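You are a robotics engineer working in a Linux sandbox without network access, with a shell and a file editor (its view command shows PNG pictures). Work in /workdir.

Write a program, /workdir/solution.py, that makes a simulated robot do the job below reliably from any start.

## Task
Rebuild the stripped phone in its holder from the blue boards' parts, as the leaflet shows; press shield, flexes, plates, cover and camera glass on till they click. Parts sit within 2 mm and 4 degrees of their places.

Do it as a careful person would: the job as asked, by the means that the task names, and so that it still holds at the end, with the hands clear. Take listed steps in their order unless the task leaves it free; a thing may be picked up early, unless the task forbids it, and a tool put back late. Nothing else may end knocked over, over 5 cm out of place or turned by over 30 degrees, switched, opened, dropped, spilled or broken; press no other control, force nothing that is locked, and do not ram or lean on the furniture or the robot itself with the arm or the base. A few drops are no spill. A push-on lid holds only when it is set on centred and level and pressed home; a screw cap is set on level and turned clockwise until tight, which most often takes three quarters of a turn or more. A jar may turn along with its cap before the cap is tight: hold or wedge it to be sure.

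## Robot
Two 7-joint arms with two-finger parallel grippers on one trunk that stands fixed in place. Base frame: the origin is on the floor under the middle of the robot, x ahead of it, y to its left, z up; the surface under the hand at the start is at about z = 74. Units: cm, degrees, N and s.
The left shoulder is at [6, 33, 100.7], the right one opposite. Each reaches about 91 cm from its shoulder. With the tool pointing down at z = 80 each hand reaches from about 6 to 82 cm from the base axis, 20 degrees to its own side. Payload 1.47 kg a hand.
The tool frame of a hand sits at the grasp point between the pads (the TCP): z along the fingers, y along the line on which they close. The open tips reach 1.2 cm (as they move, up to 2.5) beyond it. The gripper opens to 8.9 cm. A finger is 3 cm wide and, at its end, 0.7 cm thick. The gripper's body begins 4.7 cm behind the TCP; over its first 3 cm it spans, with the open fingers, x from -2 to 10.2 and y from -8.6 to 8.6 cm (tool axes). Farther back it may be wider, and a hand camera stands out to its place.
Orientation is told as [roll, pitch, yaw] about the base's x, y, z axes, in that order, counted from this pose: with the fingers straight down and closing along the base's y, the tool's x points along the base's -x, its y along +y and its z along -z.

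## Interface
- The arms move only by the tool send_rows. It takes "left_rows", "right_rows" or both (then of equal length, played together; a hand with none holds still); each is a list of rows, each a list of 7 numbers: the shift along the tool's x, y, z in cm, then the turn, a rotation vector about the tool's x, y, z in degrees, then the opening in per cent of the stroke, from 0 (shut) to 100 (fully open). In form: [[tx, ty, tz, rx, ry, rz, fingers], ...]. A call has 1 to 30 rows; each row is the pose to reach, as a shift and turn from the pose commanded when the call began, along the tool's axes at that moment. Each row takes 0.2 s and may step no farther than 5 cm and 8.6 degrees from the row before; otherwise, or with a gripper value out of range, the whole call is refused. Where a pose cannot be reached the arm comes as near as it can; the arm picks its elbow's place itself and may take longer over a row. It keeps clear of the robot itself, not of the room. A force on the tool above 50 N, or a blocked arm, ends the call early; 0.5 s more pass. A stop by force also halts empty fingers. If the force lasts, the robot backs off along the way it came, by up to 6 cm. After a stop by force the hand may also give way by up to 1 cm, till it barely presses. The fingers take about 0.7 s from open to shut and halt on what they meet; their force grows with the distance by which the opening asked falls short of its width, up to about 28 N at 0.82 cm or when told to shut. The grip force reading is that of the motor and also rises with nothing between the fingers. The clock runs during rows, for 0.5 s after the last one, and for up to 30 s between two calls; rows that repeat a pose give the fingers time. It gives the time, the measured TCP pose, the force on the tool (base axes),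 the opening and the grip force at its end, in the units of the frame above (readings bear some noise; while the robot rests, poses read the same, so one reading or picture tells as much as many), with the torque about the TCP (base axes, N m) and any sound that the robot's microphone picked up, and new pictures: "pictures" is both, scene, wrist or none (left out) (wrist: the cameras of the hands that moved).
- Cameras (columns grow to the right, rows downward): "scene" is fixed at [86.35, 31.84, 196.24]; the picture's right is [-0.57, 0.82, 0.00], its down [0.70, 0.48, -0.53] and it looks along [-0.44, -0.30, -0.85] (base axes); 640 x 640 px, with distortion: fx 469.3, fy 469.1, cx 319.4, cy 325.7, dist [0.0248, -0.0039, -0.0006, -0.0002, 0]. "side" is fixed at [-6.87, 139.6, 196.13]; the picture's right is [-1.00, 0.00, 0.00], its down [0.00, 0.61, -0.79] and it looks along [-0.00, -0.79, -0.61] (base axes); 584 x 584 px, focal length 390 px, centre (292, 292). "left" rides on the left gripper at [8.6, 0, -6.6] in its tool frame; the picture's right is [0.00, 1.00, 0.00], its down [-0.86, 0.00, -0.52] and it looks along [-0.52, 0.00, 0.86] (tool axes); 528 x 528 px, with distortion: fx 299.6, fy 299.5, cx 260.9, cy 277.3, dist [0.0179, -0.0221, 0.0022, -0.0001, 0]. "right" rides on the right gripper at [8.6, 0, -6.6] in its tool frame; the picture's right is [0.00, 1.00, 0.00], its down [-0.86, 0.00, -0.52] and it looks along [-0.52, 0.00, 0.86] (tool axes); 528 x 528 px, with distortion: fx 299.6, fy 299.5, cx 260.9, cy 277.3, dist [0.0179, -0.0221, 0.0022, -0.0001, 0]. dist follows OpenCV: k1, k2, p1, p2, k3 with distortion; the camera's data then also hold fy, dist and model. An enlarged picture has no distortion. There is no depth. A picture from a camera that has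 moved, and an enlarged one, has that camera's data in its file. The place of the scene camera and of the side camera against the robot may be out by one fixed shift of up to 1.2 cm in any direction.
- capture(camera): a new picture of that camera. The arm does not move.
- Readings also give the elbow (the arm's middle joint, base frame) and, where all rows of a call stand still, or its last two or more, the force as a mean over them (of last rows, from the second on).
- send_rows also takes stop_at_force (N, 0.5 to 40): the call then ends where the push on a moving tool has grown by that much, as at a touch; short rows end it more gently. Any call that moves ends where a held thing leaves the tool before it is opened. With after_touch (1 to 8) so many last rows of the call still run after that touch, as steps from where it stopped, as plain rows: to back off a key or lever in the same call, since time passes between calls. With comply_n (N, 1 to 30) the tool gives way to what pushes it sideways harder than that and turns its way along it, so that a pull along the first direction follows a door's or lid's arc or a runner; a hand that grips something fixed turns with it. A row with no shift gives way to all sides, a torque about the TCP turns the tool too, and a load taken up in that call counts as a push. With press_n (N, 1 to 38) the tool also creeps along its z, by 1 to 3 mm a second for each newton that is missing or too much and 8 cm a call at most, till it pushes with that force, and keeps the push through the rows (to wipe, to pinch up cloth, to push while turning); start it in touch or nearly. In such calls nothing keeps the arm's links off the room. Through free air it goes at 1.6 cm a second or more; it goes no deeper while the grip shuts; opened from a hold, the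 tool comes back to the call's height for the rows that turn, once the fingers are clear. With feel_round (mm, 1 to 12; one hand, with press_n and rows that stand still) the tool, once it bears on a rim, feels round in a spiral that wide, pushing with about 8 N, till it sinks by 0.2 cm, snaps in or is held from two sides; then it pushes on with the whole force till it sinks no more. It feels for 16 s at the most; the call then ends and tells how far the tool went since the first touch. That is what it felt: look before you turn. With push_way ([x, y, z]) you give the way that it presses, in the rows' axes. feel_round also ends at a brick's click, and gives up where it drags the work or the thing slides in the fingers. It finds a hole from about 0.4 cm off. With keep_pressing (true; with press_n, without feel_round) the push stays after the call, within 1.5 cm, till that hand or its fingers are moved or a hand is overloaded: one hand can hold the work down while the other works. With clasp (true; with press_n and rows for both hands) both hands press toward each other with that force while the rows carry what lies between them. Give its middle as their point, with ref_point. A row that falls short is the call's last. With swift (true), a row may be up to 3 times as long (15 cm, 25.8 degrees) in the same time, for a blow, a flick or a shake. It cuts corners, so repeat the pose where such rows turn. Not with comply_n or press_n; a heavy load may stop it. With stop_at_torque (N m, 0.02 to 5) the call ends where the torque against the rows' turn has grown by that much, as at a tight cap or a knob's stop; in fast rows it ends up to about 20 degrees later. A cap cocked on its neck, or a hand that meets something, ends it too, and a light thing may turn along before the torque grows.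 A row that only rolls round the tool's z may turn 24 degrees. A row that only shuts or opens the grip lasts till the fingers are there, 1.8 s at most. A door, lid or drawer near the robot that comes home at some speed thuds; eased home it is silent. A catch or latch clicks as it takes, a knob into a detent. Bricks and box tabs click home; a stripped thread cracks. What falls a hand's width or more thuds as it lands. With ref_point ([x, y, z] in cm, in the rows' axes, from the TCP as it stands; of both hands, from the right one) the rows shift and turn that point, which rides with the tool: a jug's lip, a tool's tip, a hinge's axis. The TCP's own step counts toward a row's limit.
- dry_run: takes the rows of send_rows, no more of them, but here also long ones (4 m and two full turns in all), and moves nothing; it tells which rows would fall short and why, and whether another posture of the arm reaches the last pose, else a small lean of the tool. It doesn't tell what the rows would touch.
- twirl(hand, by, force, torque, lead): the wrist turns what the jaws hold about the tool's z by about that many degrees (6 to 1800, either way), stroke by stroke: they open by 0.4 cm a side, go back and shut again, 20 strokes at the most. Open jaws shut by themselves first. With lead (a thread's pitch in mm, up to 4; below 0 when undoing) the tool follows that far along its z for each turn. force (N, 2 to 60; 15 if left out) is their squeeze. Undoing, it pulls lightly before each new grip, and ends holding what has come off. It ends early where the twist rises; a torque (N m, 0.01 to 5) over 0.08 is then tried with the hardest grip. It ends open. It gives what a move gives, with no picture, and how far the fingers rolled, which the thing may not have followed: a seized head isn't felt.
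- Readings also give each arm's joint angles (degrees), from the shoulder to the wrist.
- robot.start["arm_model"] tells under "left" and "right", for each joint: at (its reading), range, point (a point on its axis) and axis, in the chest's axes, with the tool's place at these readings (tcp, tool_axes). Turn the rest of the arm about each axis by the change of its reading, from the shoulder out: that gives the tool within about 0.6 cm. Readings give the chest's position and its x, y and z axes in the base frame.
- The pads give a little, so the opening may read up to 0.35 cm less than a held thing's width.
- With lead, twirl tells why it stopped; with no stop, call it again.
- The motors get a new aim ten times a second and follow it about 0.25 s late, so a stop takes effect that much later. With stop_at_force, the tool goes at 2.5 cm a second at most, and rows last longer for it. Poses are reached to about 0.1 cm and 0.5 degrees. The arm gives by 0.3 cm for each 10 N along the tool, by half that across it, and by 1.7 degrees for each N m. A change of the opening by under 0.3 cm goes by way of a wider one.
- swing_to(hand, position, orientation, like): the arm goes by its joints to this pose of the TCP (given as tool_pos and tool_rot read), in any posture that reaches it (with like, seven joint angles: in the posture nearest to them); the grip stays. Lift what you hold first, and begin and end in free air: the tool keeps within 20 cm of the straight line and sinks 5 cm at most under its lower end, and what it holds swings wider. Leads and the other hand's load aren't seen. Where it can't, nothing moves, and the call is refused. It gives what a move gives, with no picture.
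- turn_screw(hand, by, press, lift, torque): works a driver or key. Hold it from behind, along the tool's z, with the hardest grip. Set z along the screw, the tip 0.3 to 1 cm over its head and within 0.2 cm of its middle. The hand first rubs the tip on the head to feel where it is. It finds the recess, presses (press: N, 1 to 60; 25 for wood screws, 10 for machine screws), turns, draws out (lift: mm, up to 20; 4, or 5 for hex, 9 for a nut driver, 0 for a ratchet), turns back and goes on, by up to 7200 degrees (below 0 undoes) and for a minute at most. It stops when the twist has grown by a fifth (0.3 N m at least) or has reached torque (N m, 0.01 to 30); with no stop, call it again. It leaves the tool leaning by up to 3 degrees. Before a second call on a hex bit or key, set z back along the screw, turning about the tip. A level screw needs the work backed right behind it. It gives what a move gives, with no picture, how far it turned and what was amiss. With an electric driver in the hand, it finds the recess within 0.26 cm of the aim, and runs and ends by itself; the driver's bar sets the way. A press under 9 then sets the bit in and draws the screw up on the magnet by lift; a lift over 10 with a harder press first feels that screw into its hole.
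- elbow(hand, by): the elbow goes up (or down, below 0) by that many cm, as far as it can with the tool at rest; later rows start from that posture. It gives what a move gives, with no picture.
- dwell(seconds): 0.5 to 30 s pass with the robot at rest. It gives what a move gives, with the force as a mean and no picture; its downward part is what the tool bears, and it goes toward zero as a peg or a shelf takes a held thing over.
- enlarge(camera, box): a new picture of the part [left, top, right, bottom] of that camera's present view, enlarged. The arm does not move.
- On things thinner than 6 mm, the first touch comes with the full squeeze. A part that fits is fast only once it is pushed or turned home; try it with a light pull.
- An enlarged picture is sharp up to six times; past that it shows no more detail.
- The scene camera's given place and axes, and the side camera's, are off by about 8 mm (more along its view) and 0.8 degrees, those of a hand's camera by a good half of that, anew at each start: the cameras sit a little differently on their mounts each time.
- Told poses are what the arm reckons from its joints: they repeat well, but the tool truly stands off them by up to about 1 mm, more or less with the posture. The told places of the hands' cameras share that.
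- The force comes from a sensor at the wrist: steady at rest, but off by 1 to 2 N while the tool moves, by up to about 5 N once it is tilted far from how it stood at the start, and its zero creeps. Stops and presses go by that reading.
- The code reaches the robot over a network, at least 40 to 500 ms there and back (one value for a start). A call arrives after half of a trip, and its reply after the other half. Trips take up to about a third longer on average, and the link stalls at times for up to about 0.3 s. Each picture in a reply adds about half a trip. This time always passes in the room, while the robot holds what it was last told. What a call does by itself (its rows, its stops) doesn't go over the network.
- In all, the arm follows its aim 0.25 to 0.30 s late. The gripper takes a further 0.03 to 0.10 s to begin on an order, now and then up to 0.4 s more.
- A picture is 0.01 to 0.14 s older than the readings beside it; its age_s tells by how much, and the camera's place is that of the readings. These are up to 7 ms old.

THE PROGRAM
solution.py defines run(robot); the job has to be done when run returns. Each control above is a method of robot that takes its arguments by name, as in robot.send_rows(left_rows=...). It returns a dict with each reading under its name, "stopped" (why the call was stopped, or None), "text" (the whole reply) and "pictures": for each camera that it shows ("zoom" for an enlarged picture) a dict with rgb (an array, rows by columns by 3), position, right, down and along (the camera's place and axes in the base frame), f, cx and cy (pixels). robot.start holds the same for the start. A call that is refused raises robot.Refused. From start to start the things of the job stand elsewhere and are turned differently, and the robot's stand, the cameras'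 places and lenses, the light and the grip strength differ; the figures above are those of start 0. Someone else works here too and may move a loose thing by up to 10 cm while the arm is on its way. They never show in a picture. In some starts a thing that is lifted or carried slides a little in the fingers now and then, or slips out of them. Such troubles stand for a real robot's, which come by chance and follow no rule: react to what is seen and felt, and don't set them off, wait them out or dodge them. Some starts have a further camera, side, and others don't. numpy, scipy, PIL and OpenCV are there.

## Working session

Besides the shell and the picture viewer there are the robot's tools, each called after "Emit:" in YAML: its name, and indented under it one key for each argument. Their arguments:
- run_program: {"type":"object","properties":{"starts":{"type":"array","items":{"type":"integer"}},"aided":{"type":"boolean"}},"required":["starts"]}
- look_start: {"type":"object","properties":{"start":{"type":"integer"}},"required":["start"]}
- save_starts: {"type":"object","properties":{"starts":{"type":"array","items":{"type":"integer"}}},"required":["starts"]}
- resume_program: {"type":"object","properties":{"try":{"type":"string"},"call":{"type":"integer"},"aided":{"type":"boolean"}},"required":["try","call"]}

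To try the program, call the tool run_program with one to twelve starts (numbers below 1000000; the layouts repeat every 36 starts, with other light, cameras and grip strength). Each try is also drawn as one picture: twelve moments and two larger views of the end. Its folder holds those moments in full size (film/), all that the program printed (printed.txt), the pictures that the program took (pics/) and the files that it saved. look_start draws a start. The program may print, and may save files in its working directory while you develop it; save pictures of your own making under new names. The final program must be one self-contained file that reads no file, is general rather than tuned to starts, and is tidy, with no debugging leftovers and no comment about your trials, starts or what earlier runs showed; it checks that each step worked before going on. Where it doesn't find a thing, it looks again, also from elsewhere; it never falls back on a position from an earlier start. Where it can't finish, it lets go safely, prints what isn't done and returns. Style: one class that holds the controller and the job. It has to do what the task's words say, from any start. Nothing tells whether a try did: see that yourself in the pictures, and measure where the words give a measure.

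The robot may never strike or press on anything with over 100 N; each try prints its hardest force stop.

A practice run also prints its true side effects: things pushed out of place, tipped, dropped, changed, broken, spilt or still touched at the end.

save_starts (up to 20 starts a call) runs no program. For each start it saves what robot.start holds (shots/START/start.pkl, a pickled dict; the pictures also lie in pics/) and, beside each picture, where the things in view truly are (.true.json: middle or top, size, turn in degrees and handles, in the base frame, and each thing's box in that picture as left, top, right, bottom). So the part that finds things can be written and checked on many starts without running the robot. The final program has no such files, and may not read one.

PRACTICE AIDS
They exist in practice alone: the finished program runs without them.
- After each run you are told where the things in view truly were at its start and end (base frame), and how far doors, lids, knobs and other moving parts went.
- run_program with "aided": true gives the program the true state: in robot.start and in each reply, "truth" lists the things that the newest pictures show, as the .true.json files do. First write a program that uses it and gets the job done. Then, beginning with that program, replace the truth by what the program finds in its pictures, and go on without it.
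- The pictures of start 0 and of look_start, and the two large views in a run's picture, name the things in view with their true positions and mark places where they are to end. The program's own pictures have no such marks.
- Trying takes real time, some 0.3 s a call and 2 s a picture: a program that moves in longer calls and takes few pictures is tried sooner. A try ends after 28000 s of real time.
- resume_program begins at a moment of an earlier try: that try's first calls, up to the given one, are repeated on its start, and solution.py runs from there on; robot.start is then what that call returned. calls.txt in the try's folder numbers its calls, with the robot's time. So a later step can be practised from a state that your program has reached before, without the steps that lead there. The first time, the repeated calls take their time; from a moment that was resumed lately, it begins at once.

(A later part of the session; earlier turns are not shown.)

```bash
cd /workdir; rm -f f[0-9][0-9][0-9]_.jpg f[0-9][0-9][0-9]_.pkl; sed -n 330,660p core.py
```

```text
        change = np.zeros(6)
        change[axes] = grid[:, np.take_along_axis(strength, cells, 1).sum(0).argmax()]
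        pose = pose @ frame(*change)
        reach[axes] = np.minimum(3 * steps, reach[axes])

    offsets = np.arange(-24, 25) / 2
    for band in (3, 2.5, 2, 2):
        seen = views()
        if not seen:
            return guess, 0.0
        slopes = np.vstack([view.slopes for view in seen])
        grain = np.clip(BEVEL * abs(slopes[:, :2]).max(), 1, 3)
        slopes, span = slopes[:, free], band * grain
        strength = np.vstack([contrast(view, 12) for view in seen])
        peaks = (strength >= np.roll(strength, 1, 1)) & (strength > np.roll(strength, -1, 1)) & (abs(offsets) <= span)
        best = (peaks * strength * np.exp(-(offsets / span) ** 2)).argmax(1).clip(1, 47)
        before, peak, after = (strength[np.arange(len(best)), best + k] for k in (-1, 0, 1))
        gaps = offsets[best] + 0.25 * (before - after) / (before - 2 * peak + after - 1e-9)
        found = (abs(gaps) <= span + 0.5) & (peak > max(0.008, 3 * np.percentile(strength, 30)))
        gaps = np.where(found, gaps, 0)
        drift = between(guess, pose)[free]
        step = np.zeros(len(free))
        for _ in range(6):
            weights = found * peak / (peak + 0.03) / (1 + ((gaps - slopes @ step) / grain) ** 2)
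            weights *= 150 * len(seen) / len(gaps) / grain ** 2
            step = np.linalg.solve(slopes.T * weights @ slopes + np.diag(spread[free] ** -2),
                                   slopes.T * weights @ gaps - drift / spread[free] ** 2)
        change = np.zeros(6)
        change[free] = step
        pose = pose @ frame(*change)
    return pose, float(np.mean(found & (abs(gaps - slopes @ step) < 1.3 * grain)))


def search(shots, edges, middle, span, yaws, scale):
    """Level poses within span of middle at which an edge model matches best, as (score, pose)."""
    radius = int(np.linalg.norm(edges[:, :2], axis=1).max() * scale) + 4
    ticks = np.arange(-span * scale - radius, span * scale + radius) / scale
    ground = np.dstack(np.meshgrid(ticks, ticks, [0.0])) + middle
    field, count = np.zeros(ground.shape[:2], complex), np.zeros(ground.shape[:2])
    for shot in shots:
        pixels = project(shot, ground)
        seen = in_view(shot, pixels) & ~hidden(ground, shot.camera[:3, 3], shot.blocks)
        blur = 0.5 * shot.focal[0] / (shot.camera[2, 3] - middle[2]) / scale
        image = sample(cv2.GaussianBlur(shot.image, (0, 0), blur), pixels)
        twice = ((cv2.Sobel(image, -1, 1, 0) + 1j * cv2.Sobel(image, -1, 0, 1)) ** 2).sum(2) / 64
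        size = np.sqrt(abs(twice)) + 1e-9
        field += seen * twice / (size * (size + 0.02))
        count += seen
    field = (field / count.clip(1)).astype(np.complex64)
    inner, scores = np.s_[radius:-radius, radius:-radius], []
    for yaw in yaws:
        turned = moved(frame(rz=yaw), edges)
        cells = np.rint(turned[:, :2] * scale).astype(int) + radius
        kernel = np.zeros((2 * radius + 1,) * 2, np.complex64)
        np.add.at(kernel, (cells[:, 1], cells[:, 0]), (turned[:, 3] + 1j * turned[:, 4]) ** 2 / len(edges))
        scores.append(sum(cv2.filter2D(f(field).copy(), -1, f(kernel).copy(), borderType=cv2.BORDER_CONSTANT)
                          for f in (np.real, np.imag))[inner])
    score, turn = np.max(scores, 0), np.argmax(scores, 0)
    cells = np.argwhere(score == maximum_filter(score, scale + 1))
    cells = sorted(map(tuple, cells), key=lambda cell: -score[cell])[:30]
    return [(float(score[cell]), frame(*ground[inner][cell], rz=yaws[turn[cell]])) for cell in cells]


class PhoneBuilder:
    """Moves the arms, measures with the hand cameras and does the job."""

    def __init__(self, robot):
        self.robot = robot
        self.reading = robot.start
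        usual = dict(pocket=False, clicks=False, eager=False, rings=None, ends=None, under=None, twist=0, pinch=0.3, pose=None)
        self.parts = {name: Record(name=name, **{**usual, **entry}) for name, entry in PARTS.items()}
        for part in self.parts.values():
            part.size, part.top = max(part.shapes[0][2:4]), part.shapes[0][6]
            part.edges = ring_outline(part.rings, part.top) if part.rings else outline(part.shapes)
        self.aim = {hand: self.tool(hand) for hand in SIDE}
        self.opening = dict.fromkeys(SIDE, STROKE)
        self.mount = {hand: np.linalg.inv(self.tool(hand)) @ self.camera_of(robot.start["pictures"][hand]) for hand in SIDE}
        self.phone = {}
        self.floor = {}
        self.board = {}
        self.fitted = {"phone": np.eye(4)}
        self.active = None
        self.clicked = False

    # Arms

    def tool(self, hand):
        pose = frame(*self.reading[hand + "_tool_pos"])
        turn = Rotation.from_euler("xyz", self.reading[hand + "_tool_rot"], degrees=True)
        pose[:3, :3] = turn.as_matrix() @ np.diag([-1, 1, -1])
        return pose

    def gap(self, hand):
        return self.reading[hand + "_finger_gap"]

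    def tip(self, hand):
        return self.tool(hand) @ corner(self.gap(hand))

    def load(self, hand):
        return self.reading[hand + "_ft_force"][2]

    def note(self, reply):
        self.reading = reply
        self.clicked |= "snap" in str(reply.get("heard"))

    def move(self, hand, *legs, **options):
        """Runs legs of (tool pose, opening in cm, cm a row); tells whether the last pose was reached."""
        path, here = [], self.aim[hand]
        for target, opening, pace in legs:
            way = between(here, target)
            count = int(max(1, np.ceil(np.linalg.norm(way[:3]) / pace - 1e-6), np.ceil(np.linalg.norm(way[3:]) / 8)))
            path += [(here @ frame(*(way * k / count)), opening) for k in range(1, count + 1)]
            here = target
        for first in range(0, len(path), 30):
            chunk = path[first:first + 30]
            rows = [[*between(self.aim[hand], pose).tolist(), float(np.clip(100 * opening / STROKE, 0, 100))]
                    for pose, opening in chunk]
            self.note(self.robot.send_rows(**{hand + "_rows": rows}, **options))
            self.aim[hand], self.opening[hand] = chunk[-1]
            if self.reading["stopped"] or "out of reach" in self.reading["text"]:
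                self.aim[hand] = self.tool(hand)
                return False
        return True

    def posture(self, hand, target, way):
        """Joint angles for a tool pose, with the elbow up and the wrist turned little; way: the sign of its bend, or 0."""
        model = self.robot.start["arm_model"][hand]
        chest, tool = frame(*self.reading["chest position"]), frame(*model["tcp"])
        chest[:3, :3], tool[:3, :3] = np.transpose(self.reading["chest axes"]), np.transpose(model["tool_axes"])

        def error(angles):
            pose = chest
            for point, axis, turn in zip(np.array(model["point"]), np.array(model["axis"]), angles - model["at"]):
                pose = pose @ frame(*point, *(axis * turn)) @ frame(*-point)
            wishes = np.array([0.02 * angles[1], 0.04 * (angles[2] - SWIVEL[hand]), 0.01 * angles[4]])
            return np.r_[between(pose @ tool, target), wishes]

        limits = np.array(model["range"], float)
        if way:
            limits[5, int(way < 0)] = 0
        answers = [least_squares(error, [20, 30, SWIVEL[hand], 110, twist, bend, -twist], bounds=limits.T, max_nfev=60)
                   for twist in (60, -60) for bend in (30, -30) if bend * way >= 0]
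        return min(answers, key=lambda answer: answer.cost).x.tolist()

    def swing(self, hand, target, like):
        """Goes to a tool pose by the joints; tells whether the robot could."""
        turn = Rotation.from_matrix(target[:3, :3] @ np.diag([-1, 1, -1])).as_euler("xyz", degrees=True)
        try:
            self.note(self.robot.swing_to(hand=hand, position=target[:3, 3].tolist(), orientation=turn.tolist(), like=list(like)))
        except self.robot.Refused:
            return False
        self.aim[hand] = self.tool(hand) if self.reading["stopped"] else target
        return not self.reading["stopped"]

    def lift(self, hand, height, opening=None, pace=0.6):
        self.move(hand, (frame(z=height) @ self.aim[hand], self.opening[hand] if opening is None else opening, pace))

    def travel(self, hand, target, opening, pace=4.9):
        """Goes over to a tool pose by way of the greater height; the last swing sheds what the rows have strayed."""
        here = self.aim[hand]
        rise = target[2, 3] - here[2, 3]
        legs = [(target, opening, pace)]
        if rise > 0.2:
            legs = [(frame(z=rise) @ here, self.opening[hand], 2), *legs]
        elif rise < -0.5:
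            legs = [(frame(z=-rise) @ target, opening, pace), (target, opening, min(pace, -rise / 2))]
        if not self.move(hand, *legs):
            return False
        self.swing(hand, target, self.reading[hand + "_joint angles"])
        return True

    def cross(self, hand, target, way=0):
        """Goes high over a tool pose by the joints, which sets the elbow afresh."""
        if self.tip(hand)[2, 3] < TABLE + 10:
            self.lift(hand, TABLE + 11 - self.tip(hand)[2, 3], pace=3)
        return self.swing(hand, frame(z=max(TABLE + 13 - target[2, 3], 0)) @ target, self.posture(hand, target, way))

    def reach(self, hand, target, opening):
        """Goes to a tool pose: straight if it is near and the rows get there, else from above."""
        if np.linalg.norm(between(self.aim[hand], target)[:3]) < 10 and self.travel(hand, target, opening):
            return True
        self.cross(hand, target)
        return self.travel(hand, target, opening)

    def touch(self, hand, expected, leeway):
        """Lowers the fingers gently on a surface about expected high; returns its height or None."""
        opening, tip = self.opening[hand], self.aim[hand] @ corner(self.gap(hand))
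        near, beyond = (tool_for(level(tip, expected + d), self.gap(hand)) for d in (leeway, -leeway))
        if self.move(hand, (near, opening, 0.5), (beyond, opening, 0.1), stop_at_force=2):
            return None
        return self.tip(hand)[2, 3]

    def push(self, hand):
        """Presses straight down from a touch, harder while nothing has clicked, then lifts off."""
        for force in (6, 14):
            here = self.aim[hand]
            self.move(hand, *[(here, self.opening[hand], 1)] * 7, press_n=force, push_way=(-here[2, :3]).tolist(), comply_n=2)
            self.aim[hand] = self.tool(hand)
            if self.clicked:
                break
        self.lift(hand, 1.4)
        self.aim[hand] = self.tool(hand)

    def park(self, hand):
        rest = tool_for(frame(54, 30 * SIDE[hand], TABLE + 16, rz=-90), self.opening[hand], 31)
        if not self.cross(hand, rest):
            self.travel(hand, rest, self.opening[hand])

    def let_go(self, hand):
        """Lowers what the fingers may hold until it touches, and opens them."""
        if self.gap(hand) > 0.2 and self.reading[hand + "_gripper_force"] > 2.5:
            down = frame(z=TABLE + 0.2 - self.tip(hand)[2, 3]) @ self.aim[hand]
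            self.move(hand, (down, self.opening[hand], 0.5), stop_at_force=2)
            self.lift(hand, 0, opening=self.gap(hand) + 0.5)

    def use(self, hand):
        """Takes the other hand out of the way."""
        if self.active not in (None, hand):
            self.park(self.active)
        self.active = hand

    # Cameras

    @staticmethod
    def camera_of(picture):
        pose = frame(*picture["position"])
        pose[:3, :3] = Rotation.from_matrix(np.stack([picture[k] for k in ("right", "down", "along")], 1)).as_matrix()
        return pose

    def shot(self, hand, picture):
        tool, gap = self.tool(hand), self.gap(hand)
        length = finger_length(gap)
        blocks = [(tool @ frame(0, side * (gap / 2 + y), length - z), np.array(half)) for side in (-1, 1)
                  for y, z, half in ((0.34, 2.95, (1.58, 0.39, 3.0)), (0.9, 3.5, (0.95, 0.5, 3.0)), (0.9, 6.5, (1.9, 1.9, 2.3)))]
        return Record(image=np.sqrt(picture["rgb"].astype(np.float32) / 255), tool=tool, blocks=blocks,
                      camera=tool @ self.mount[hand], dist=picture.get("dist", np.zeros(5)),
                      focal=np.array([picture["f"], picture.get("fy", picture["f"])]),
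                      centre=np.array([picture["cx"], picture["cy"]]))

    def capture(self, hand):
        return self.shot(hand, self.robot.capture(camera=hand)["pictures"][hand])

    def look(self, hand, point, size):
        """An enlarged picture that shows a square of this size around a point."""
        lens = self.robot.start["pictures"][hand]
        x, y, z = apply(np.linalg.inv(self.tool(hand) @ self.mount[hand]), point)
        width = lens["rgb"].shape[0]
        side = int(np.clip(max(size, 8) * lens["f"] / z, width / 6, width))
        left, top = (int(np.clip(c + lens["f"] * t / z - side / 2, 0, width - side)) for c, t in ((lens["cx"], x), (lens["cy"], y)))
        reply = self.robot.enlarge(camera=hand, box=[left, top, left + side, top + side])
        return self.shot(hand, reply["pictures"]["zoom"])

    def calibrate(self, hand):
        """Finds how the camera sits on its mount from the fingers' outline."""
        shot = self.look(hand, apply(self.tool(hand), [0, 0, 1.2]), self.gap(hand) + 4)
        shot.blocks = []
        edges = moved(np.linalg.inv(self.mount[hand]), finger_outline(self.gap(hand)))
        pose, quality = fit([shot], edges, shot.camera, (1, 1, 1, 0, 0, 0), (0.5, 0.5, 0.5, 0.1, 0.1, 0.4))
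        self.mount[hand] = self.mount[hand] @ np.linalg.inv(pose) @ shot.camera
        return quality > 0.6

    def board_outline(self, hand):
        edges = [outline([BOARDS[hand]], spacing=0.4)]
        edges += [moved(frame(*part.home, PEDESTAL), outline(part.shapes[:1], spacing=0.4))
                  for part in self.parts.values() if part.hand == hand]
        return np.vstack(edges)

    def phone_outline(self):
        """The edges of the phone as far as it is built, and the boxes that hide some of them."""
        pockets = [(*part.seat[1:3], part.shapes[0][2] + POCKET_PLAY, part.shapes[0][3] + POCKET_PLAY, 0.1, 0, RIB_HEIGHT)
                   for part in self.parts.values() if part.pocket and part.name not in self.fitted]
        edges = np.vstack([outline([BEZEL], walls=True, sign=1), outline([HOLDER], spacing=0.4)]
                          + [outline([pocket], inward=True, walls=True, sign=1) for pocket in pockets])
        length, breadth = RIM[2:4]
        walls = [(s * (length / 2 + 0.1), 0, 0.2, breadth, 0, 0, RIM[6]) for s in (-1, 1)]
        walls += [(0, s * (breadth / 2 + 0.1), length, 0.2, 0, 0, RIM[6]) for s in (-1, 1)]
        boxes = [block(np.eye(4), wall) for wall in walls]
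        boxes += [block(pose, self.parts[name].shapes[0], 0.04) for name, pose in self.fitted.items() if name != "phone"]
        return edges, boxes

    def measure_phone(self, hand, blocks=(), reach=0.15, spread=(0.1, 0.1, 0.05, 0.1, 0.1, 0.2)):
        edges, boxes = self.phone_outline()
        guess = self.phone[hand]
        boxes = [(guess @ pose, half) for pose, half in boxes]
        shot = self.look(hand, guess[:3, 3], 17)
        pose, quality = fit([shot], edges, guess, (reach, reach, 0, 0, 0, 4 * reach), spread, [*boxes, *blocks])
        return pose if quality > 0.45 else guess

    # The job

    def survey(self, hand):
        """Calibrates a hand's camera and finds its board and the phone, from another place if need be."""
        yaws = np.arange(-136, -43, 2)
        for x, y, height in ((60, 18, 21), (64, 14, 27), (56, 24, 27), (64, 22, 16)):
            if not self.cross(hand, tool_for(frame(x, y * SIDE[hand], TABLE + height, rz=-90), 5, 31)):
                continue
            self.move(hand, (self.aim[hand], 6, 1))
            if not self.calibrate(hand):
                continue
            shot = self.capture(hand)
            for found, edges, middle, span, lies, scale in (
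                    (self.board, self.board_outline(hand), (68, 18 * SIDE[hand], TABLE + PEDESTAL), 36, BOARD_THICKNESS, 4),
                    (self.phone, self.phone_outline()[0], (72, 5, TABLE + FLOOR_HEIGHT), 25, FLOOR_HEIGHT, 6)):
                _, pose = search([shot], edges, middle, span, yaws, scale)[0]
                pose, quality = fit([shot], edges, level(pose, TABLE + lies), (0.5, 0.5, 0, 0, 0, 2), (1, 1, 0, 0, 0, 3))
                if quality > 0.65:
                    found[hand] = pose
            if hand in self.board and hand in self.phone:
                return
        raise RuntimeError(f"the {hand} hand's camera does not find its board and the phone")

    def sound(self, hand, place):
        """The height at which the fingertips meet a surface that is seen at this place."""
        for _ in range(3):
            self.reach(hand, tool_for(level(place) @ frame(z=1.6), 1), 1)
            height = self.touch(hand, place[2, 3], 0.4)
            self.lift(hand, 2, pace=1)
            if height is not None and abs(height - place[2, 3]) < 0.25:
                return height
        raise RuntimeError(f"the {hand} hand does not feel a surface where it is seen")

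    def study(self, hand):
        """Takes the heights of a hand's board and of the phone's floor by touch, and measures the phone."""
        self.use(hand)
        self.board[hand][2, 3] = self.sound(hand, self.board[hand] @ frame(0, -9 if hand == "right" else -8))
        for part in self.parts.values():
            if part.hand == hand:
                part.pose = self.board[hand] @ frame(*part.home, PEDESTAL)
        self.reach(hand, tool_for(level(self.phone[hand]) @ frame(0.8, -0.3, 1.6), 1), 1)
        self.phone[hand] = self.measure_phone(hand, reach=0.4, spread=(0.5, 0.5, 0.3, 0.5, 0.5, 2))
        middle = self.phone[hand] @ frame(0.8, -0.3)
```

```bash
cd /workdir; sed -n 660,950p core.py
```

```text
        middle = self.phone[hand] @ frame(0.8, -0.3)
        self.floor[hand] = self.sound(hand, middle) - middle[2, 3]

    def seat_of(self, part):
        """The part's place in the phone's frame."""
        return self.fitted[part.seat[0]] @ frame(*part.seat[1:])

    def goal(self, part, phone):
        """A part's seat in the phone as seen, level and at the height at which the fingers meet it."""
        doubt = (phone[2, 3] - self.phone[part.hand][2, 3]) / 2
        return level(frame(z=self.floor[part.hand] - doubt) @ phone @ self.seat_of(part))

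    def near_seat(self, part):
        return apart(part.pose, self.goal(part, self.phone[part.hand])) < 1

    def holds(self, part):
        return abs(self.gap(part.hand) - part.width) < 0.2 and self.reading[part.hand + "_gripper_force"] > 2.5

    def view(self, part, pose):
        return self.look(part.hand, pose[:3, 3], part.size + 2.5)

    def measure(self, part, place, reach, spread):
        """Measures a part that should lie at a place, or else near it; returns its pose and the fit's quality."""
        shots, step = [self.view(part, place)], np.clip(12 / part.size, 1, 8)
        pose, quality = fit(shots, part.edges, place, reach, spread)
        if quality < 0.8:
            yaws = yaw_of(place) + np.arange(-30, 30, step)
            found = search(shots, part.edges, place[:3, 3] + [0, 0, part.top], 1.5, yaws, 20)[:4]
            other, better = max((fit(shots, part.edges, level(match, place[2, 3]), (0.15, 0.15, 0, 0, 0, step),
                                     (0.3, 0.3, 0.1, 0, 0, step)) for _, match in found), key=lambda result: result[1])
            if better > quality + 0.08:
                return other, better
        return pose, quality

    def approach(self, part, place):
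        """Brings the open fingers over a place and measures the part there; tells whether it is seen."""
        for _ in range(2):
            over = level(place @ frame(*part.grip), max(place[2, 3], TABLE + 1.2) + 1.6)
            if not self.reach(part.hand, tool_for(over, part.width), min(part.width + 0.7, STROKE)):
                return False
            pose, quality = self.measure(part, place, (0.5, 0.5, 0, 0, 0, 2), (1, 1, 0, 0, 0, 1))
            if quality < 0.66:
                return False
            shift, place = between(place, pose), pose
            if np.linalg.norm(shift[:2]) < 0.7 and abs(shift[5]) < 4:
                break
        part.pose = place
        return True

    def seek(self, part, place, span, turn):
        """Looks from two sides for a part within span cm and turn degrees of a place; returns likely poses, best first."""
        x, y, shots = *place[:2, 3], []
        for side in (-6, 6):
            self.reach(part.hand, tool_for(frame(x - 8, y + side, TABLE + span, rz=-90), 0, 31), 0)
            shots.append(self.look(part.hand, [x, y, TABLE + 1], 2 * span + part.size))
        edges, step = outline(part.shapes), np.clip(12 / part.size, 1.5, 8)
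        yaws = yaw_of(place) + np.arange(-turn, turn, step)
        others = [other.pose for other in self.parts.values()
                  if other is not part and other.pose is not None and other.size < 1.6 * part.size]
        found = []
        for height in TABLE + np.arange(5) * 0.5:
            matches = [level(match, height) for _, match in search(shots, edges, [x, y, height + part.top], span, yaws, 10)]
            for match in [match for match in matches if all(apart(match, other) > 0.3 for other in others)][:4]:
                flat = fit(shots, edges, match, (0.15, 0.15, 0.3, 0, 0, step), (0.3, 0.3, 0.3, 0, 0, step))
                tilted = fit(shots, edges, flat[0], (0, 0, 0.3, 25, 25, 0), (0.3, 0.3, 0.3, 15, 15, step))
                found.append(tilted if tilted[1] > flat[1] + 0.08 else flat)
        poses = []
        for pose, quality in sorted(found, key=lambda result: 0.01 * apart(result[0], place) - result[1]):
            if quality > 0.5 and all(apart(pose, other) > 0.7 for other in poses):
                poses.append(pose)
        return poses[:3]

    def confirm(self, part, place):
        """Checks by sight and touch that a part lies at a place, and leaves the open fingers over it."""
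        if not self.approach(part, place):
            return False
        if part.clicks and self.near_seat(part):
            return True
        proud = self.feel(part, part.spots[0])
        self.lift(part.hand, 1.3)
        return proud is not None and self.approach(part, frame(z=proud) @ part.pose)

    def topple(self, part):
        """Draws a part that leans on something downhill under a fingertip."""
        hand, downhill = part.hand, part.pose[2, :2] / -np.linalg.norm(part.pose[2, :2])
        half = min(np.array(part.shapes[0][2:4]) / 2 / (abs(downhill) + 1e-6))
        if self.feel(part, (*(0.3 * half * downhill), part.top)) is not None:
            here, way = self.aim[hand], level(part.pose)[:3, :2] @ downhill * (half + 0.3)
            self.move(hand, (here, 0.1, 1), (frame(*way) @ here, 0.1, 0.15), press_n=2, push_way=(-here[2, :3]).tolist())
            self.aim[hand] = self.tool(hand)
        self.lift(hand, 2)

    def locate(self, part):
        """Finds a part that is not where it was, makes it lie flat and leaves the open fingers over it."""
        last = part.pose
        places = [(last, 8, 60), (last, 12, 180), (self.board[part.hand], 14, 180), (self.phone[part.hand], 12, 180)]
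        for _ in range(7):
            if not places:
                break
            if any(self.confirm(part, pose) for pose in self.seek(part, *places.pop(0))):
                if tilt_of(part.pose) < 15 or self.near_seat(part):
                    return
                self.topple(part)
                places.insert(0, (part.pose, 8, 60))
        raise RuntimeError(f"the {part.name} is not found lying where it can be gripped")

    def free_wrist(self, part):
        """Bends the wrist the other way if the arm, as it stands over a part, could not carry it to its seat."""
        hand, here = part.hand, self.aim[part.hand]
        there = level(self.goal(part, self.phone[hand]), 0) @ np.linalg.inv(level(part.pose, 0)) @ here
        if "short" in self.robot.dry_run(**{hand + "_rows": [[*between(here, there).tolist(), 50]]})["text"]:
            self.cross(hand, here, -self.reading[hand + "_joint angles"][5])
            self.travel(hand, here, self.opening[hand])
            self.approach(part, part.pose)

    def pick(self, part):
        """Lifts a part from where it was measured; returns its pose in the tool's frame, or None."""
        hand, width = part.hand, part.width
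        wide, squeeze = self.opening[hand], width - part.pinch
        grip = tool_for(part.pose @ frame(*part.grip), width)
        self.move(hand, (frame(z=1) @ grip, wide, 1))
        for deeper in (0, 0.09, 0.18):
            target = frame(z=-deeper) @ grip
            free = self.move(hand, (frame(z=0.3) @ target, wide, 0.35), (target, wide, 0.15), stop_at_force=3)
            if not free:
                short = self.tip(hand)[2, 3] + 0.02 - (target @ corner(width))[2, 3]
                target = frame(z=max(short, 0)) @ target
            self.move(hand, (target, wide, 1), (target, squeeze, 1))
            on_pads = self.gap(hand) > width - (0.03 if part.top < 0.2 else 0.06)
            if on_pads or self.clicked or not free or deeper > 0.1 or not self.holds(part):
                break
            self.move(hand, (target, wide, 1))
        if self.clicked:
            squeeze = wide
            self.move(hand, (target, wide, 1))
        held = np.linalg.inv(self.tool(hand)) @ part.pose
        height = max(TABLE + 3 + 0.1 * part.size - part.pose[2, 3], 1 + 0.1 * part.size)
        self.move(hand, (frame(z=0.3) @ target, squeeze, 0.3), (frame(z=height) @ target, squeeze, 0.8))
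        return held if self.holds(part) else None

    def regard(self, part, held):
        """Measures how a part sits in the fingers, which centre it; returns its pose in the tool's frame, or None."""
        if not self.holds(part):
            return None
        tool, pads, pivot = self.tool(part.hand), corner(part.width), frame(*part.grip)
        guess = tool @ pads @ frame(0, *(np.linalg.inv(pads) @ held @ pivot)[1:3, 3])
        length, sag = part.shapes[0][2], 2 if part.width < 0.6 else 0
        pose, quality = fit([self.view(part, tool @ held)], moved(np.linalg.inv(pivot), part.edges), guess,
                            (0, 0.5, 0, 0, 0, 0.3 * length + 2 * part.twist),
                            (0.005 + 0.004 * part.twist, 0.3, 0, sag, sag / 5, 0.06 * length + part.twist))
        return np.linalg.inv(tool) @ (pose if quality > 0.5 else guess) @ np.linalg.inv(pivot)

    def release(self, part, target):
        """Opens the fingers at a tool pose, or just above it if they bear on something there."""
        hand, squeeze, ajar = part.hand, self.opening[part.hand], part.width + 0.4
        unloaded = self.load(hand)
        self.move(hand, (frame(z=0.4) @ target, squeeze, 0.4), (target, squeeze, 0.2))
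        if self.load(hand) > unloaded + 0.9:
            target = frame(z=0.04 + (self.load(hand) - unloaded) / 28) @ target
            self.move(hand, (target, squeeze, 1))
        self.move(hand, (target, ajar, 1), (frame(z=1.0) @ target, ajar, 0.5), (frame(z=1.3) @ target, min(ajar + 1.5, STROKE), 1))

    def place(self, part, held):
        """Carries a part to its seat and lets it go; tells whether it got there, else notes where it may have fallen."""
        hand, start = part.hand, part.pose
        part.pose = self.goal(part, self.phone[hand])
        hover = frame(z=1.2 - part.shapes[0][5] - 0.6 * self.seat_of(part)[2, 3]) @ part.pose @ np.linalg.inv(held)
        if not self.travel(hand, hover, self.opening[hand], 3):
            if not self.holds(part):
                here = level(self.tool(hand) @ held, start[2, 3])
                part.pose = frame(*(start - here)[:3, 3] * min(6 / (apart(start, here) + 1e-6), 1)) @ here
                return False
            if not (self.cross(hand, hover) and self.travel(hand, hover, self.opening[hand], 3)) and self.holds(part):
                raise RuntimeError(f"the {hand} hand does not get to the seat of the {part.name}")
        held = self.regard(part, held)
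        if held is None:
            return False
        phone = self.measure_phone(hand, [block(self.tool(hand) @ held, part.shapes[0], 0.05)])
        drop = max(part.clear - (np.linalg.inv(held) @ corner(part.width))[2, 3], 0.02)
        self.release(part, self.goal(part, phone) @ frame(0, DRAG * part.width, drop) @ np.linalg.inv(held))
        return True

    def inspect(self, part):
        """Measures a part in the phone; returns its pose in its seat's frame, or None."""
        phone = self.measure_phone(part.hand)
        seat, turn = phone @ self.seat_of(part), 1.5 if part.pocket else 5
        pose, quality = self.measure(part, seat @ frame(z=0.1 * part.clicks), (0.3, 0.3, 0, 0, 0, turn),
                                     (0.2, 0.2, 0.006 * part.size, 0, 0, turn))
        if quality < 0.6:
            return None
        offset = level(np.linalg.inv(seat) @ pose, 0)
        part.pose = self.goal(part, phone) @ offset
        return offset

    def feel(self, part, spot):
        """Sets the shut fingertips on a spot of a part; returns how proud it stands, or None."""
        place = part.pose @ frame(*spot)
        self.reach(part.hand, tool_for(frame(z=1) @ place, 0.1), 0.1)
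        height = self.touch(part.hand, place[2, 3] + 0.15, 0.4)
        return None if height is None else height - place[2, 3]

    def slide(self, part, offset):
        """Draws a part toward its seat under a fingertip."""
        hand = part.hand
        spot = max(part.ends or part.spots, key=lambda point: np.linalg.norm(apply(offset, point) - point))
        way = part.pose[:3, :3] @ (spot - apply(offset, spot))
        if self.feel(part, spot) is not None:
            down = frame(z=-0.1) @ self.aim[hand]
            way *= 1 + (0.08 if part.pocket else 0.02) / np.linalg.norm(way)
            self.move(hand, (down, 0.1, 1), (down, 0.1, 1), *[(frame(*way) @ down, 0.1, 0.1)] * 3)
        self.lift(hand, 1.3)
        self.lift(hand, 0, opening=STROKE)

    def press(self, part, slack):
        """Feels whether a part lies flat, and presses it if it has to click; tells whether it is home."""
        for spot in part.spots:
            proud = self.feel(part, spot)
            if part.clicks and proud is not None and -0.15 < proud < 0.25 + slack:
                self.push(part.hand)
            else:
                self.lift(part.hand, 1.3)
        return self.clicked if part.clicks else proud is not None and -0.12 - slack < proud < 0.13 + slack

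    def settle(self, part):
        """Checks a part that lies under the open fingers at its seat and brings it home; tells whether it is."""
        half = np.array([*part.shapes[0][2:4], 0]) / 2
        marks = half * [[1, 1, 0], [1, -1, 0], [-1, 1, 0], [-1, -1, 0]] if part.pocket else np.array(part.ends or part.spots)
        for attempt in range(4):
            offset = self.inspect(part)
            if offset is None:
                if not self.clicked:
                    return False
                offset = np.eye(4)
            stray, turn = abs(apply(offset, marks) - marks).max(), abs(yaw_of(offset))
            if self.clicked or stray < (0.12 if part.clicks else 0.075) + 0.01 * attempt and turn < 3.3:
                if self.press(part, 0.02 * attempt):
                    self.fitted[part.name] = self.seat_of(part) @ offset
                    return True
            elif part.eager or stray > 1 or turn > (12 if part.pocket else 3.3):
                return False
            self.slide(part, offset)
        return False

    def fit_part(self, part):
        """Picks, places and checks a part, and fetches it again where it goes astray."""
        self.use(part.hand)
        self.clicked, unchecked = False, self.fitted.pop(part.name, None) is not None
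        for attempt in range(10):
            find = self.confirm if attempt else self.approach
            if attempt % 4 == 3 and not self.near_seat(part) or not find(part, part.pose):
                self.locate(part)
            if not ((unchecked or self.clicked) and self.near_seat(part)):
                self.free_wrist(part)
                held = self.pick(part)
                unchecked = held is None or not self.place(part, held)
                if unchecked:
                    continue
            part.eager &= attempt < 5
            if self.settle(part):
                return
            unchecked = False
        raise RuntimeError(f"the {part.name} does not go home")

    def prepare(self):
        for hand in SIDE:
            self.survey(hand)
        self.active = "left"
        for hand in ("right", "left"):
            self.study(hand)

    def work(self):
        try:
            self.prepare()
            for part in self.parts.values():
                if part.under:
                    self.fit_part(self.parts[part.under])
                self.fit_part(part)
        except (RuntimeError, self.robot.Refused) as trouble:
            print("Stopped:", trouble)
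        if self.active:
            self.let_go(self.active)
            self.park(self.active)
        missing = [name for name in self.parts if name not in self.fitted]
        print("Not fitted: " + ", ".join(missing) if missing else "The phone is rebuilt.")


def run(robot):
    PhoneBuilder(robot).work()
```

```bash
cd /workdir; cat dev.py; echo ------; cat mk.py; echo ------; cat ed.py; echo -----; cat sm.py; echo ------; cat m0.py; echo -----; cat m3.py; echo ----; cat lg.sh; cat off.py
```

```text
# ---------------- debugging harness ----------------
import pickle, base64, time, zlib
np.set_printoptions(suppress=True, linewidth=200, precision=3)
import builtins
_log = []
def print(*a, **k):
    if not _log: _log.append(open('log.txt', 'w'))
    builtins.print(*a, file=_log[0], flush=True)
    if str(a[0]).startswith(('The phone', 'Not ', 'Stopped', '>>')): builtins.print(*a)
_fit = fit; _n = [0]; TAG = ['']
def overlay(shot, edges, pose, blocks):
    im = np.ascontiguousarray((shot.image ** 1.5 * 255).astype('u1')[..., ::-1])
    v = sight(shot, edges, pose, blocks)
    im = cv2.resize(im, None, fx=2, fy=2, interpolation=cv2.INTER_CUBIC)
    for p in v.pixels: cv2.circle(im, tuple(np.rint((p * 2 + .5) * 16).astype(int)), 20, (0, 0, 255), -1, cv2.LINE_AA, 4)
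    return im
def fit(shots, edges, guess, reach, spread, blocks=()):
    pose, q = _fit(shots, edges, guess, reach, spread, blocks); _n[0] += 1
    name = f'f{_n[0]:03d}_{TAG[0]}'
    print(f'  fit {name} q={q:.2f} d={between(guess, pose)} at {pose[:3,3]} {yaw_of(pose):.2f}')
    cv2.imwrite(name + '.jpg', np.hstack([overlay(s, edges, pose, blocks) for s in shots]), [1, 88])
    ss = [{**vars(s), 'image': np.rint(s.image ** 2 * 255).astype('u1')} for s in shots]
    pickle.dump((ss, edges, guess, reach, spread, blocks, pose, q), open(name + '.pkl', 'wb'))
    return pose, q
USUAL = ('t:', 'left_', 'right_', 'chest', 'left joints allow', 'right joints allow', 'stopped in')
class Spy:
    def __init__(s, robot, n=0): s._r = robot; s.start = robot.start; s.Refused = robot.Refused; s.n = n
    def __getattr__(s, k):
        f = getattr(s._r, k)
        def g(**kw):
            try: r = f(**kw)
            except s.Refused as e:
                print('REFUSED', k, str(e)[:300]); raise
            if k == 'dry_run':
                s.n += 1; print(f'#{s.n} DRY', {a: (b if a != 'text' else b[:400]) for a, b in r.items() if a in ('text', 'stopped')}); return r
            s.n += 1
            if k in ('capture', 'enlarge'): return r
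            h = kw.get('hand') or ('left' if 'left_rows' in kw else 'right')
            o = Record(reading=r); T = PhoneBuilder.tool(o, h) @ corner(r[h + '_finger_gap'])
            e = between(level(T), T)[3:5]
            print(f"#{s.n} t{r['t']} {h[0]} tip {T[:3,3]} yaw {yaw_of(T):.1f} tilt {e.round(1)} gap {r[h+'_finger_gap']} {r[h+'_gripper_force']}N F {r[h+'_ft_force']} E {np.rint(r[h+'_elbow']).astype(int)} J {np.rint(r[h+'_joint angles']).astype(int)}", str(r['stopped'] or '')[:75], *[l[:260] for l in r['text'].split('\n') if l and not l.strip().startswith(USUAL+('hardest','stops so')) and 'joints allow' not in l])
            return r
        return g
KEEP = ('aim', 'opening', 'mount', 'correction', 'phone', 'floor', 'board', 'fitted', 'active')
class Dev(PhoneBuilder):
    def __init__(s, robot):
        st = pickle.loads(zlib.decompress(base64.b64decode(STATE))) if STATE else None
        spy = Spy(robot, st['n'] if st else 0)
        if st: spy.start = {**robot.start, 'pictures': {h: {**p, 'rgb': np.zeros((528, 528, 3), 'u1')} for h, p in st['lens'].items()}}
        super().__init__(spy)
        if st:
            for k, v in st['vars'].items(): setattr(s, k, v)
            for n, p in st['poses'].items(): s.parts[n].pose = p
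    def save(s, name):
        st = dict(n=s.robot.n, vars={k: v for k, v in vars(s).items() if k not in ('robot', 'reading', 'parts')}, poses={n: p.pose for n, p in s.parts.items()},
                  lens={h: {k: v for k, v in s.robot.start['pictures'][h].items() if k != 'rgb'} for h in SIDE})
        pickle.dump(st, open(f'state_{s.robot.n:03d}.pkl', 'wb')); print(f'== {name}: state {s.robot.n} t={s.reading["t"]}')
    def fit_part(s, part):
        s.save(part.name); TAG[0] = part.name.replace(' ', '_'); return super().fit_part(part)
    def inspect(s, part, *a, **k):
        r = super().inspect(part, *a, **k); print('RESULT', part.name, None if r is None else between(np.eye(4), r)[[0, 1, 5]]); return r
    def feel(s, part, *a, **k):
        r = super().feel(part, *a, **k); print('HEIGHT', part.name, r if r is None else round(r, 3)); return r
    def slide(s, part, *a, **k):
        print('SLIDE', part.name); return super().slide(part, *a, **k)
    def pick(s, part, *a, **k):
        r = super().pick(part, *a, **k); print('GRIP', part.name, None if r is None else (np.linalg.inv(r) @ corner(part.width))[:3, 3]); return r
    def seek(s, part, place, *a):
        r = super().seek(part, place, *a); print('SEEK', part.name, place[:3, 3], a, [(p[:3, 3].round(2).tolist(), round(yaw_of(p)), round(tilt_of(p))) for p in r]); s.truth(part); return r
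    def truth(s, part):
        key = {'battery': 'slim battery', 'dock plate': 'dock cover', 'board plate': 'board cover'}.get(part.name, part.name)
        for t in s.reading.get('truth') or []:
            if key in t['name']: print('TRUTH', t.get('centre'), t.get('yaw'), t.get('tilt'))
    def topple(s, part):
        print('TOPPLE', round(tilt_of(part.pose))); return super().topple(part)
    def release(s, part, target):
        print('TARGET', (target @ corner(part.width))[:3, 3]); return super().release(part, target)
    def snap(s, hand, point, size, name):
        sh = s.look(hand, point, size); cv2.imwrite(name + '.png', (sh.image ** 1.5 * 255).astype('u1')[..., ::-1]); return sh
------
# python3 mk.py            -> final program
# python3 mk.py main.py [state.pkl] -> debug build with that run()
import sys,base64,zlib
s=open('core.py').read()
if len(sys.argv)>1:
    st=base64.b64encode(zlib.compress(open(sys.argv[2],'rb').read())).decode() if len(sys.argv)>2 else ''
    s+=f'\nSTATE={st!r}\n'+open('dev.py').read()+'\n'+open(sys.argv[1]).read()
open('solution.py','w').write(s); compile(s,'solution.py','exec')
------
# tiny edit helper: rep(old,new), method(name,text)
import re
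S={'s':open('/workdir/core.py').read()}
def rep(a,b):
    assert S['s'].count(a)==1,(S['s'].count(a),a); S['s']=S['s'].replace(a,b)
def method(name,text,indent='    '):
    s=S['s']; m=re.search(r'^'+indent+r'def '+name+r'\(',s,re.M); assert m,name
    e=re.compile(r'^\n+(?=('+indent+r'(def |# |@))|def |class )',re.M).search(s,m.end())
    S['s']=s[:m.start()]+(text.strip('\n')+'\n' if text else '')+s[e.start()+(0 if text else 1):]
def save(): open('/workdir/core.py','w').write(S['s']); compile(S['s'],'core','exec')
-----
import sys,re
for d in sys.argv[1:]:
    print('#####',d); line=''
    for l in open(d+('/log.txt' if __import__('os').path.exists(d+'/log.txt') else '/printed.txt')):
        l=l.rstrip()
        if l.startswith('=='): print(line); line=l[3:].split(':')[0][:10].ljust(10)+' '+l.split()[-2]
        elif l.startswith('  fit'): line+=' q'+re.search(r'q=(\S+)',l)[1][-3:].replace('.00','1')
        elif l.startswith('RESULT'): line+=' R'+(re.sub(r'\s+',' ',l[l.index('['):]) if '[' in l else 'None')
        elif l.startswith('HEIGHT'): line+=' H'+l.split()[-1]
        elif l.startswith('GRIP') and 'None' in l: line+=' NOGRIP'
        elif l.startswith('#'):
            if 'snap' in l: line+=' SNAP'
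            for k in ('thud','left the tool','out of reach','blocked','crack'):
                if k in l: line+=' !'+k+l.split()[0]
            if 'stopped' in l and 'changed by' not in l: line+=' !STOP'+l.split()[0]
        elif not l.startswith(('GRIP','TARGET')): line+=' <'+l[:50]+'>'
    print(line)
------
def run(robot):
    b=Dev(robot); b.work(); b.save('end')
-----
class Drop(Dev):
    armed=None
    def travel(s, hand, target, opening, pace=4.9):
        if s.armed is None or pace!=3: return super().travel(hand,target,opening,pace)
        part,f=s.armed; s.armed=None
        here=s.aim[hand]; end=frame(z=max(here[2,3]-target[2,3],0))@target; way=between(here,end)
        n=int(np.ceil(np.linalg.norm(way[:3])/3)); at=lambda k: here@frame(*(way*min(k,n)/n)); wide=part.width+.25
        if f<0: legs=[(here,wide,3),(at(1),opening,3)]
        elif f>1: legs=[(end,opening,3),(target,opening,3),(target,wide,3),(target,opening,3)]
        else:
            k=int(f*n); legs=[(at(j),opening,3.1) for j in range(1,k+1)]+[(at(k+1),wide,3.1),(at(k+2),wide,3.1),(at(k+3),wide,3.1)]
        s.move(hand,*legs); s.move(hand,(s.aim[hand],opening,1))
        print('DROP',part.name,round(f,2),s.tip(hand)[:3,3]); s.reading={**s.reading,'truth':s.robot.capture(camera=hand).get('truth')}; s.truth(part)
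        return False
    def place(s, part, held):
        if part.name in s.todo: s.armed=(part,s.todo.pop(part.name))
        return super().place(part,held)
def run(robot):
    b=Drop(robot); rng=np.random.default_rng(int(abs(robot.start['left_tool_pos'][0])*100)); names=list(b.parts); par=rng.integers(2)
    b.todo={n:rng.uniform(-.35,1.15) for n in names[par::2]}; plan=dict(b.todo)
    b.prepare(); out=[]
    for part in b.parts.values():
        if part.seat[0] not in b.fitted: continue
        n0=b.robot.n
        try: b.fit_part(part); res='ok'
        except (RuntimeError,robot.Refused) as e:
            res='FAIL '+str(e)[-22:]; print('FAILED',part.name,e); b.let_go(part.hand); b.lift(part.hand,4,pace=2)
            b.reading={**b.reading,'truth':b.robot.capture(camera=part.hand).get('truth')}; b.truth(part); part.pose=None
        if part.name in plan or res!='ok': out.append(f"{part.name} {plan.get(part.name,9):.2f} {res} {b.robot.n-n0}")
    print('>>',' | '.join(out))
----
# lg.sh run 'part' [n] : log of one part, compact
awk -v p="== $2" 'index($0,p)==1{f=1;print;next} /^==/{f=0} f' runs/$1/log.txt | sed -E 's/ +/ /g; s/\[ /\[/g; s/stopped in row.*changed by.*/TOUCH/; s/ tilt \[[^]]*\]//; s/ t[0-9.]+ ([lr]) tip/ \1/' | { if [ -z "$J" ]; then sed -E 's/ E \[.*J \[[^]]*\]//'; else cat; fi; } | cut -c1-${W:-190}
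# offline helpers
import sys,os,glob; sys.path.insert(0,'/workdir')
exec(open('/workdir/core.py').read()); STATE=''; exec(open('/workdir/dev.py').read())
def loadfit(pat):
    f=sorted(glob.glob('/workdir/runs/'+pat+'.pkl'))[0] if not os.path.exists(pat) else pat
    ss,*rest=pickle.load(open(f,'rb'))
    return ([Record(**{**s,'image':np.sqrt(s['image'].astype('f4')/255)}) for s in ss],*rest)
def oldshot(r,n,fix):
    p=pickle.load(open(f'/workdir/runs/{r}_start0/{n}.pkl','rb'))
    return Record(image=np.sqrt(p['rgb'].astype('f4')/255),blocks=[],camera=PhoneBuilder.camera_of(p)@frame(*fix),dist=p.get('dist',np.zeros(5)),focal=np.array([p['f'],p.get('fy',p['f'])]),centre=np.array([p['cx'],p['cy']]))
def rect(sh,pose,w,h,res,z=0):
    g=np.dstack(np.meshgrid(np.arange(-w/2,w/2,1/res),np.arange(h/2,-h/2,-1/res),[z])); return sample(sh.image,project(sh,apply(pose,g)))
def peaks(sh,pose,z,axis,span,at,half,thr=.012):
    s=np.arange(span[0],span[1],.004); t=np.linspace(at-half,at+half,15); g=np.zeros((15,len(s),3)); g[...,axis]=s; g[...,1-axis]=t[:,None]; g[...,2]=z
    p=sample(sh.image,project(sh,apply(pose,g))).mean(0); d=gaussian_filter1d(p,1.5,axis=0,order=1)*2.5; m=np.linalg.norm(d,axis=1)
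    return ' '.join(f'{s[i]:.3f}({np.sign(d[i].sum())*m[i]*100:+.0f})' for i in range(2,len(s)-2) if m[i]==m[max(i-3,0):i+4].max() and m[i]>thr)
SHORT=dict(zip(PARTS,'board dock front ear wide main motor jack speaker battery shield coil bflex long dplate bplate cover glass'.split()))

print=builtins.print
```

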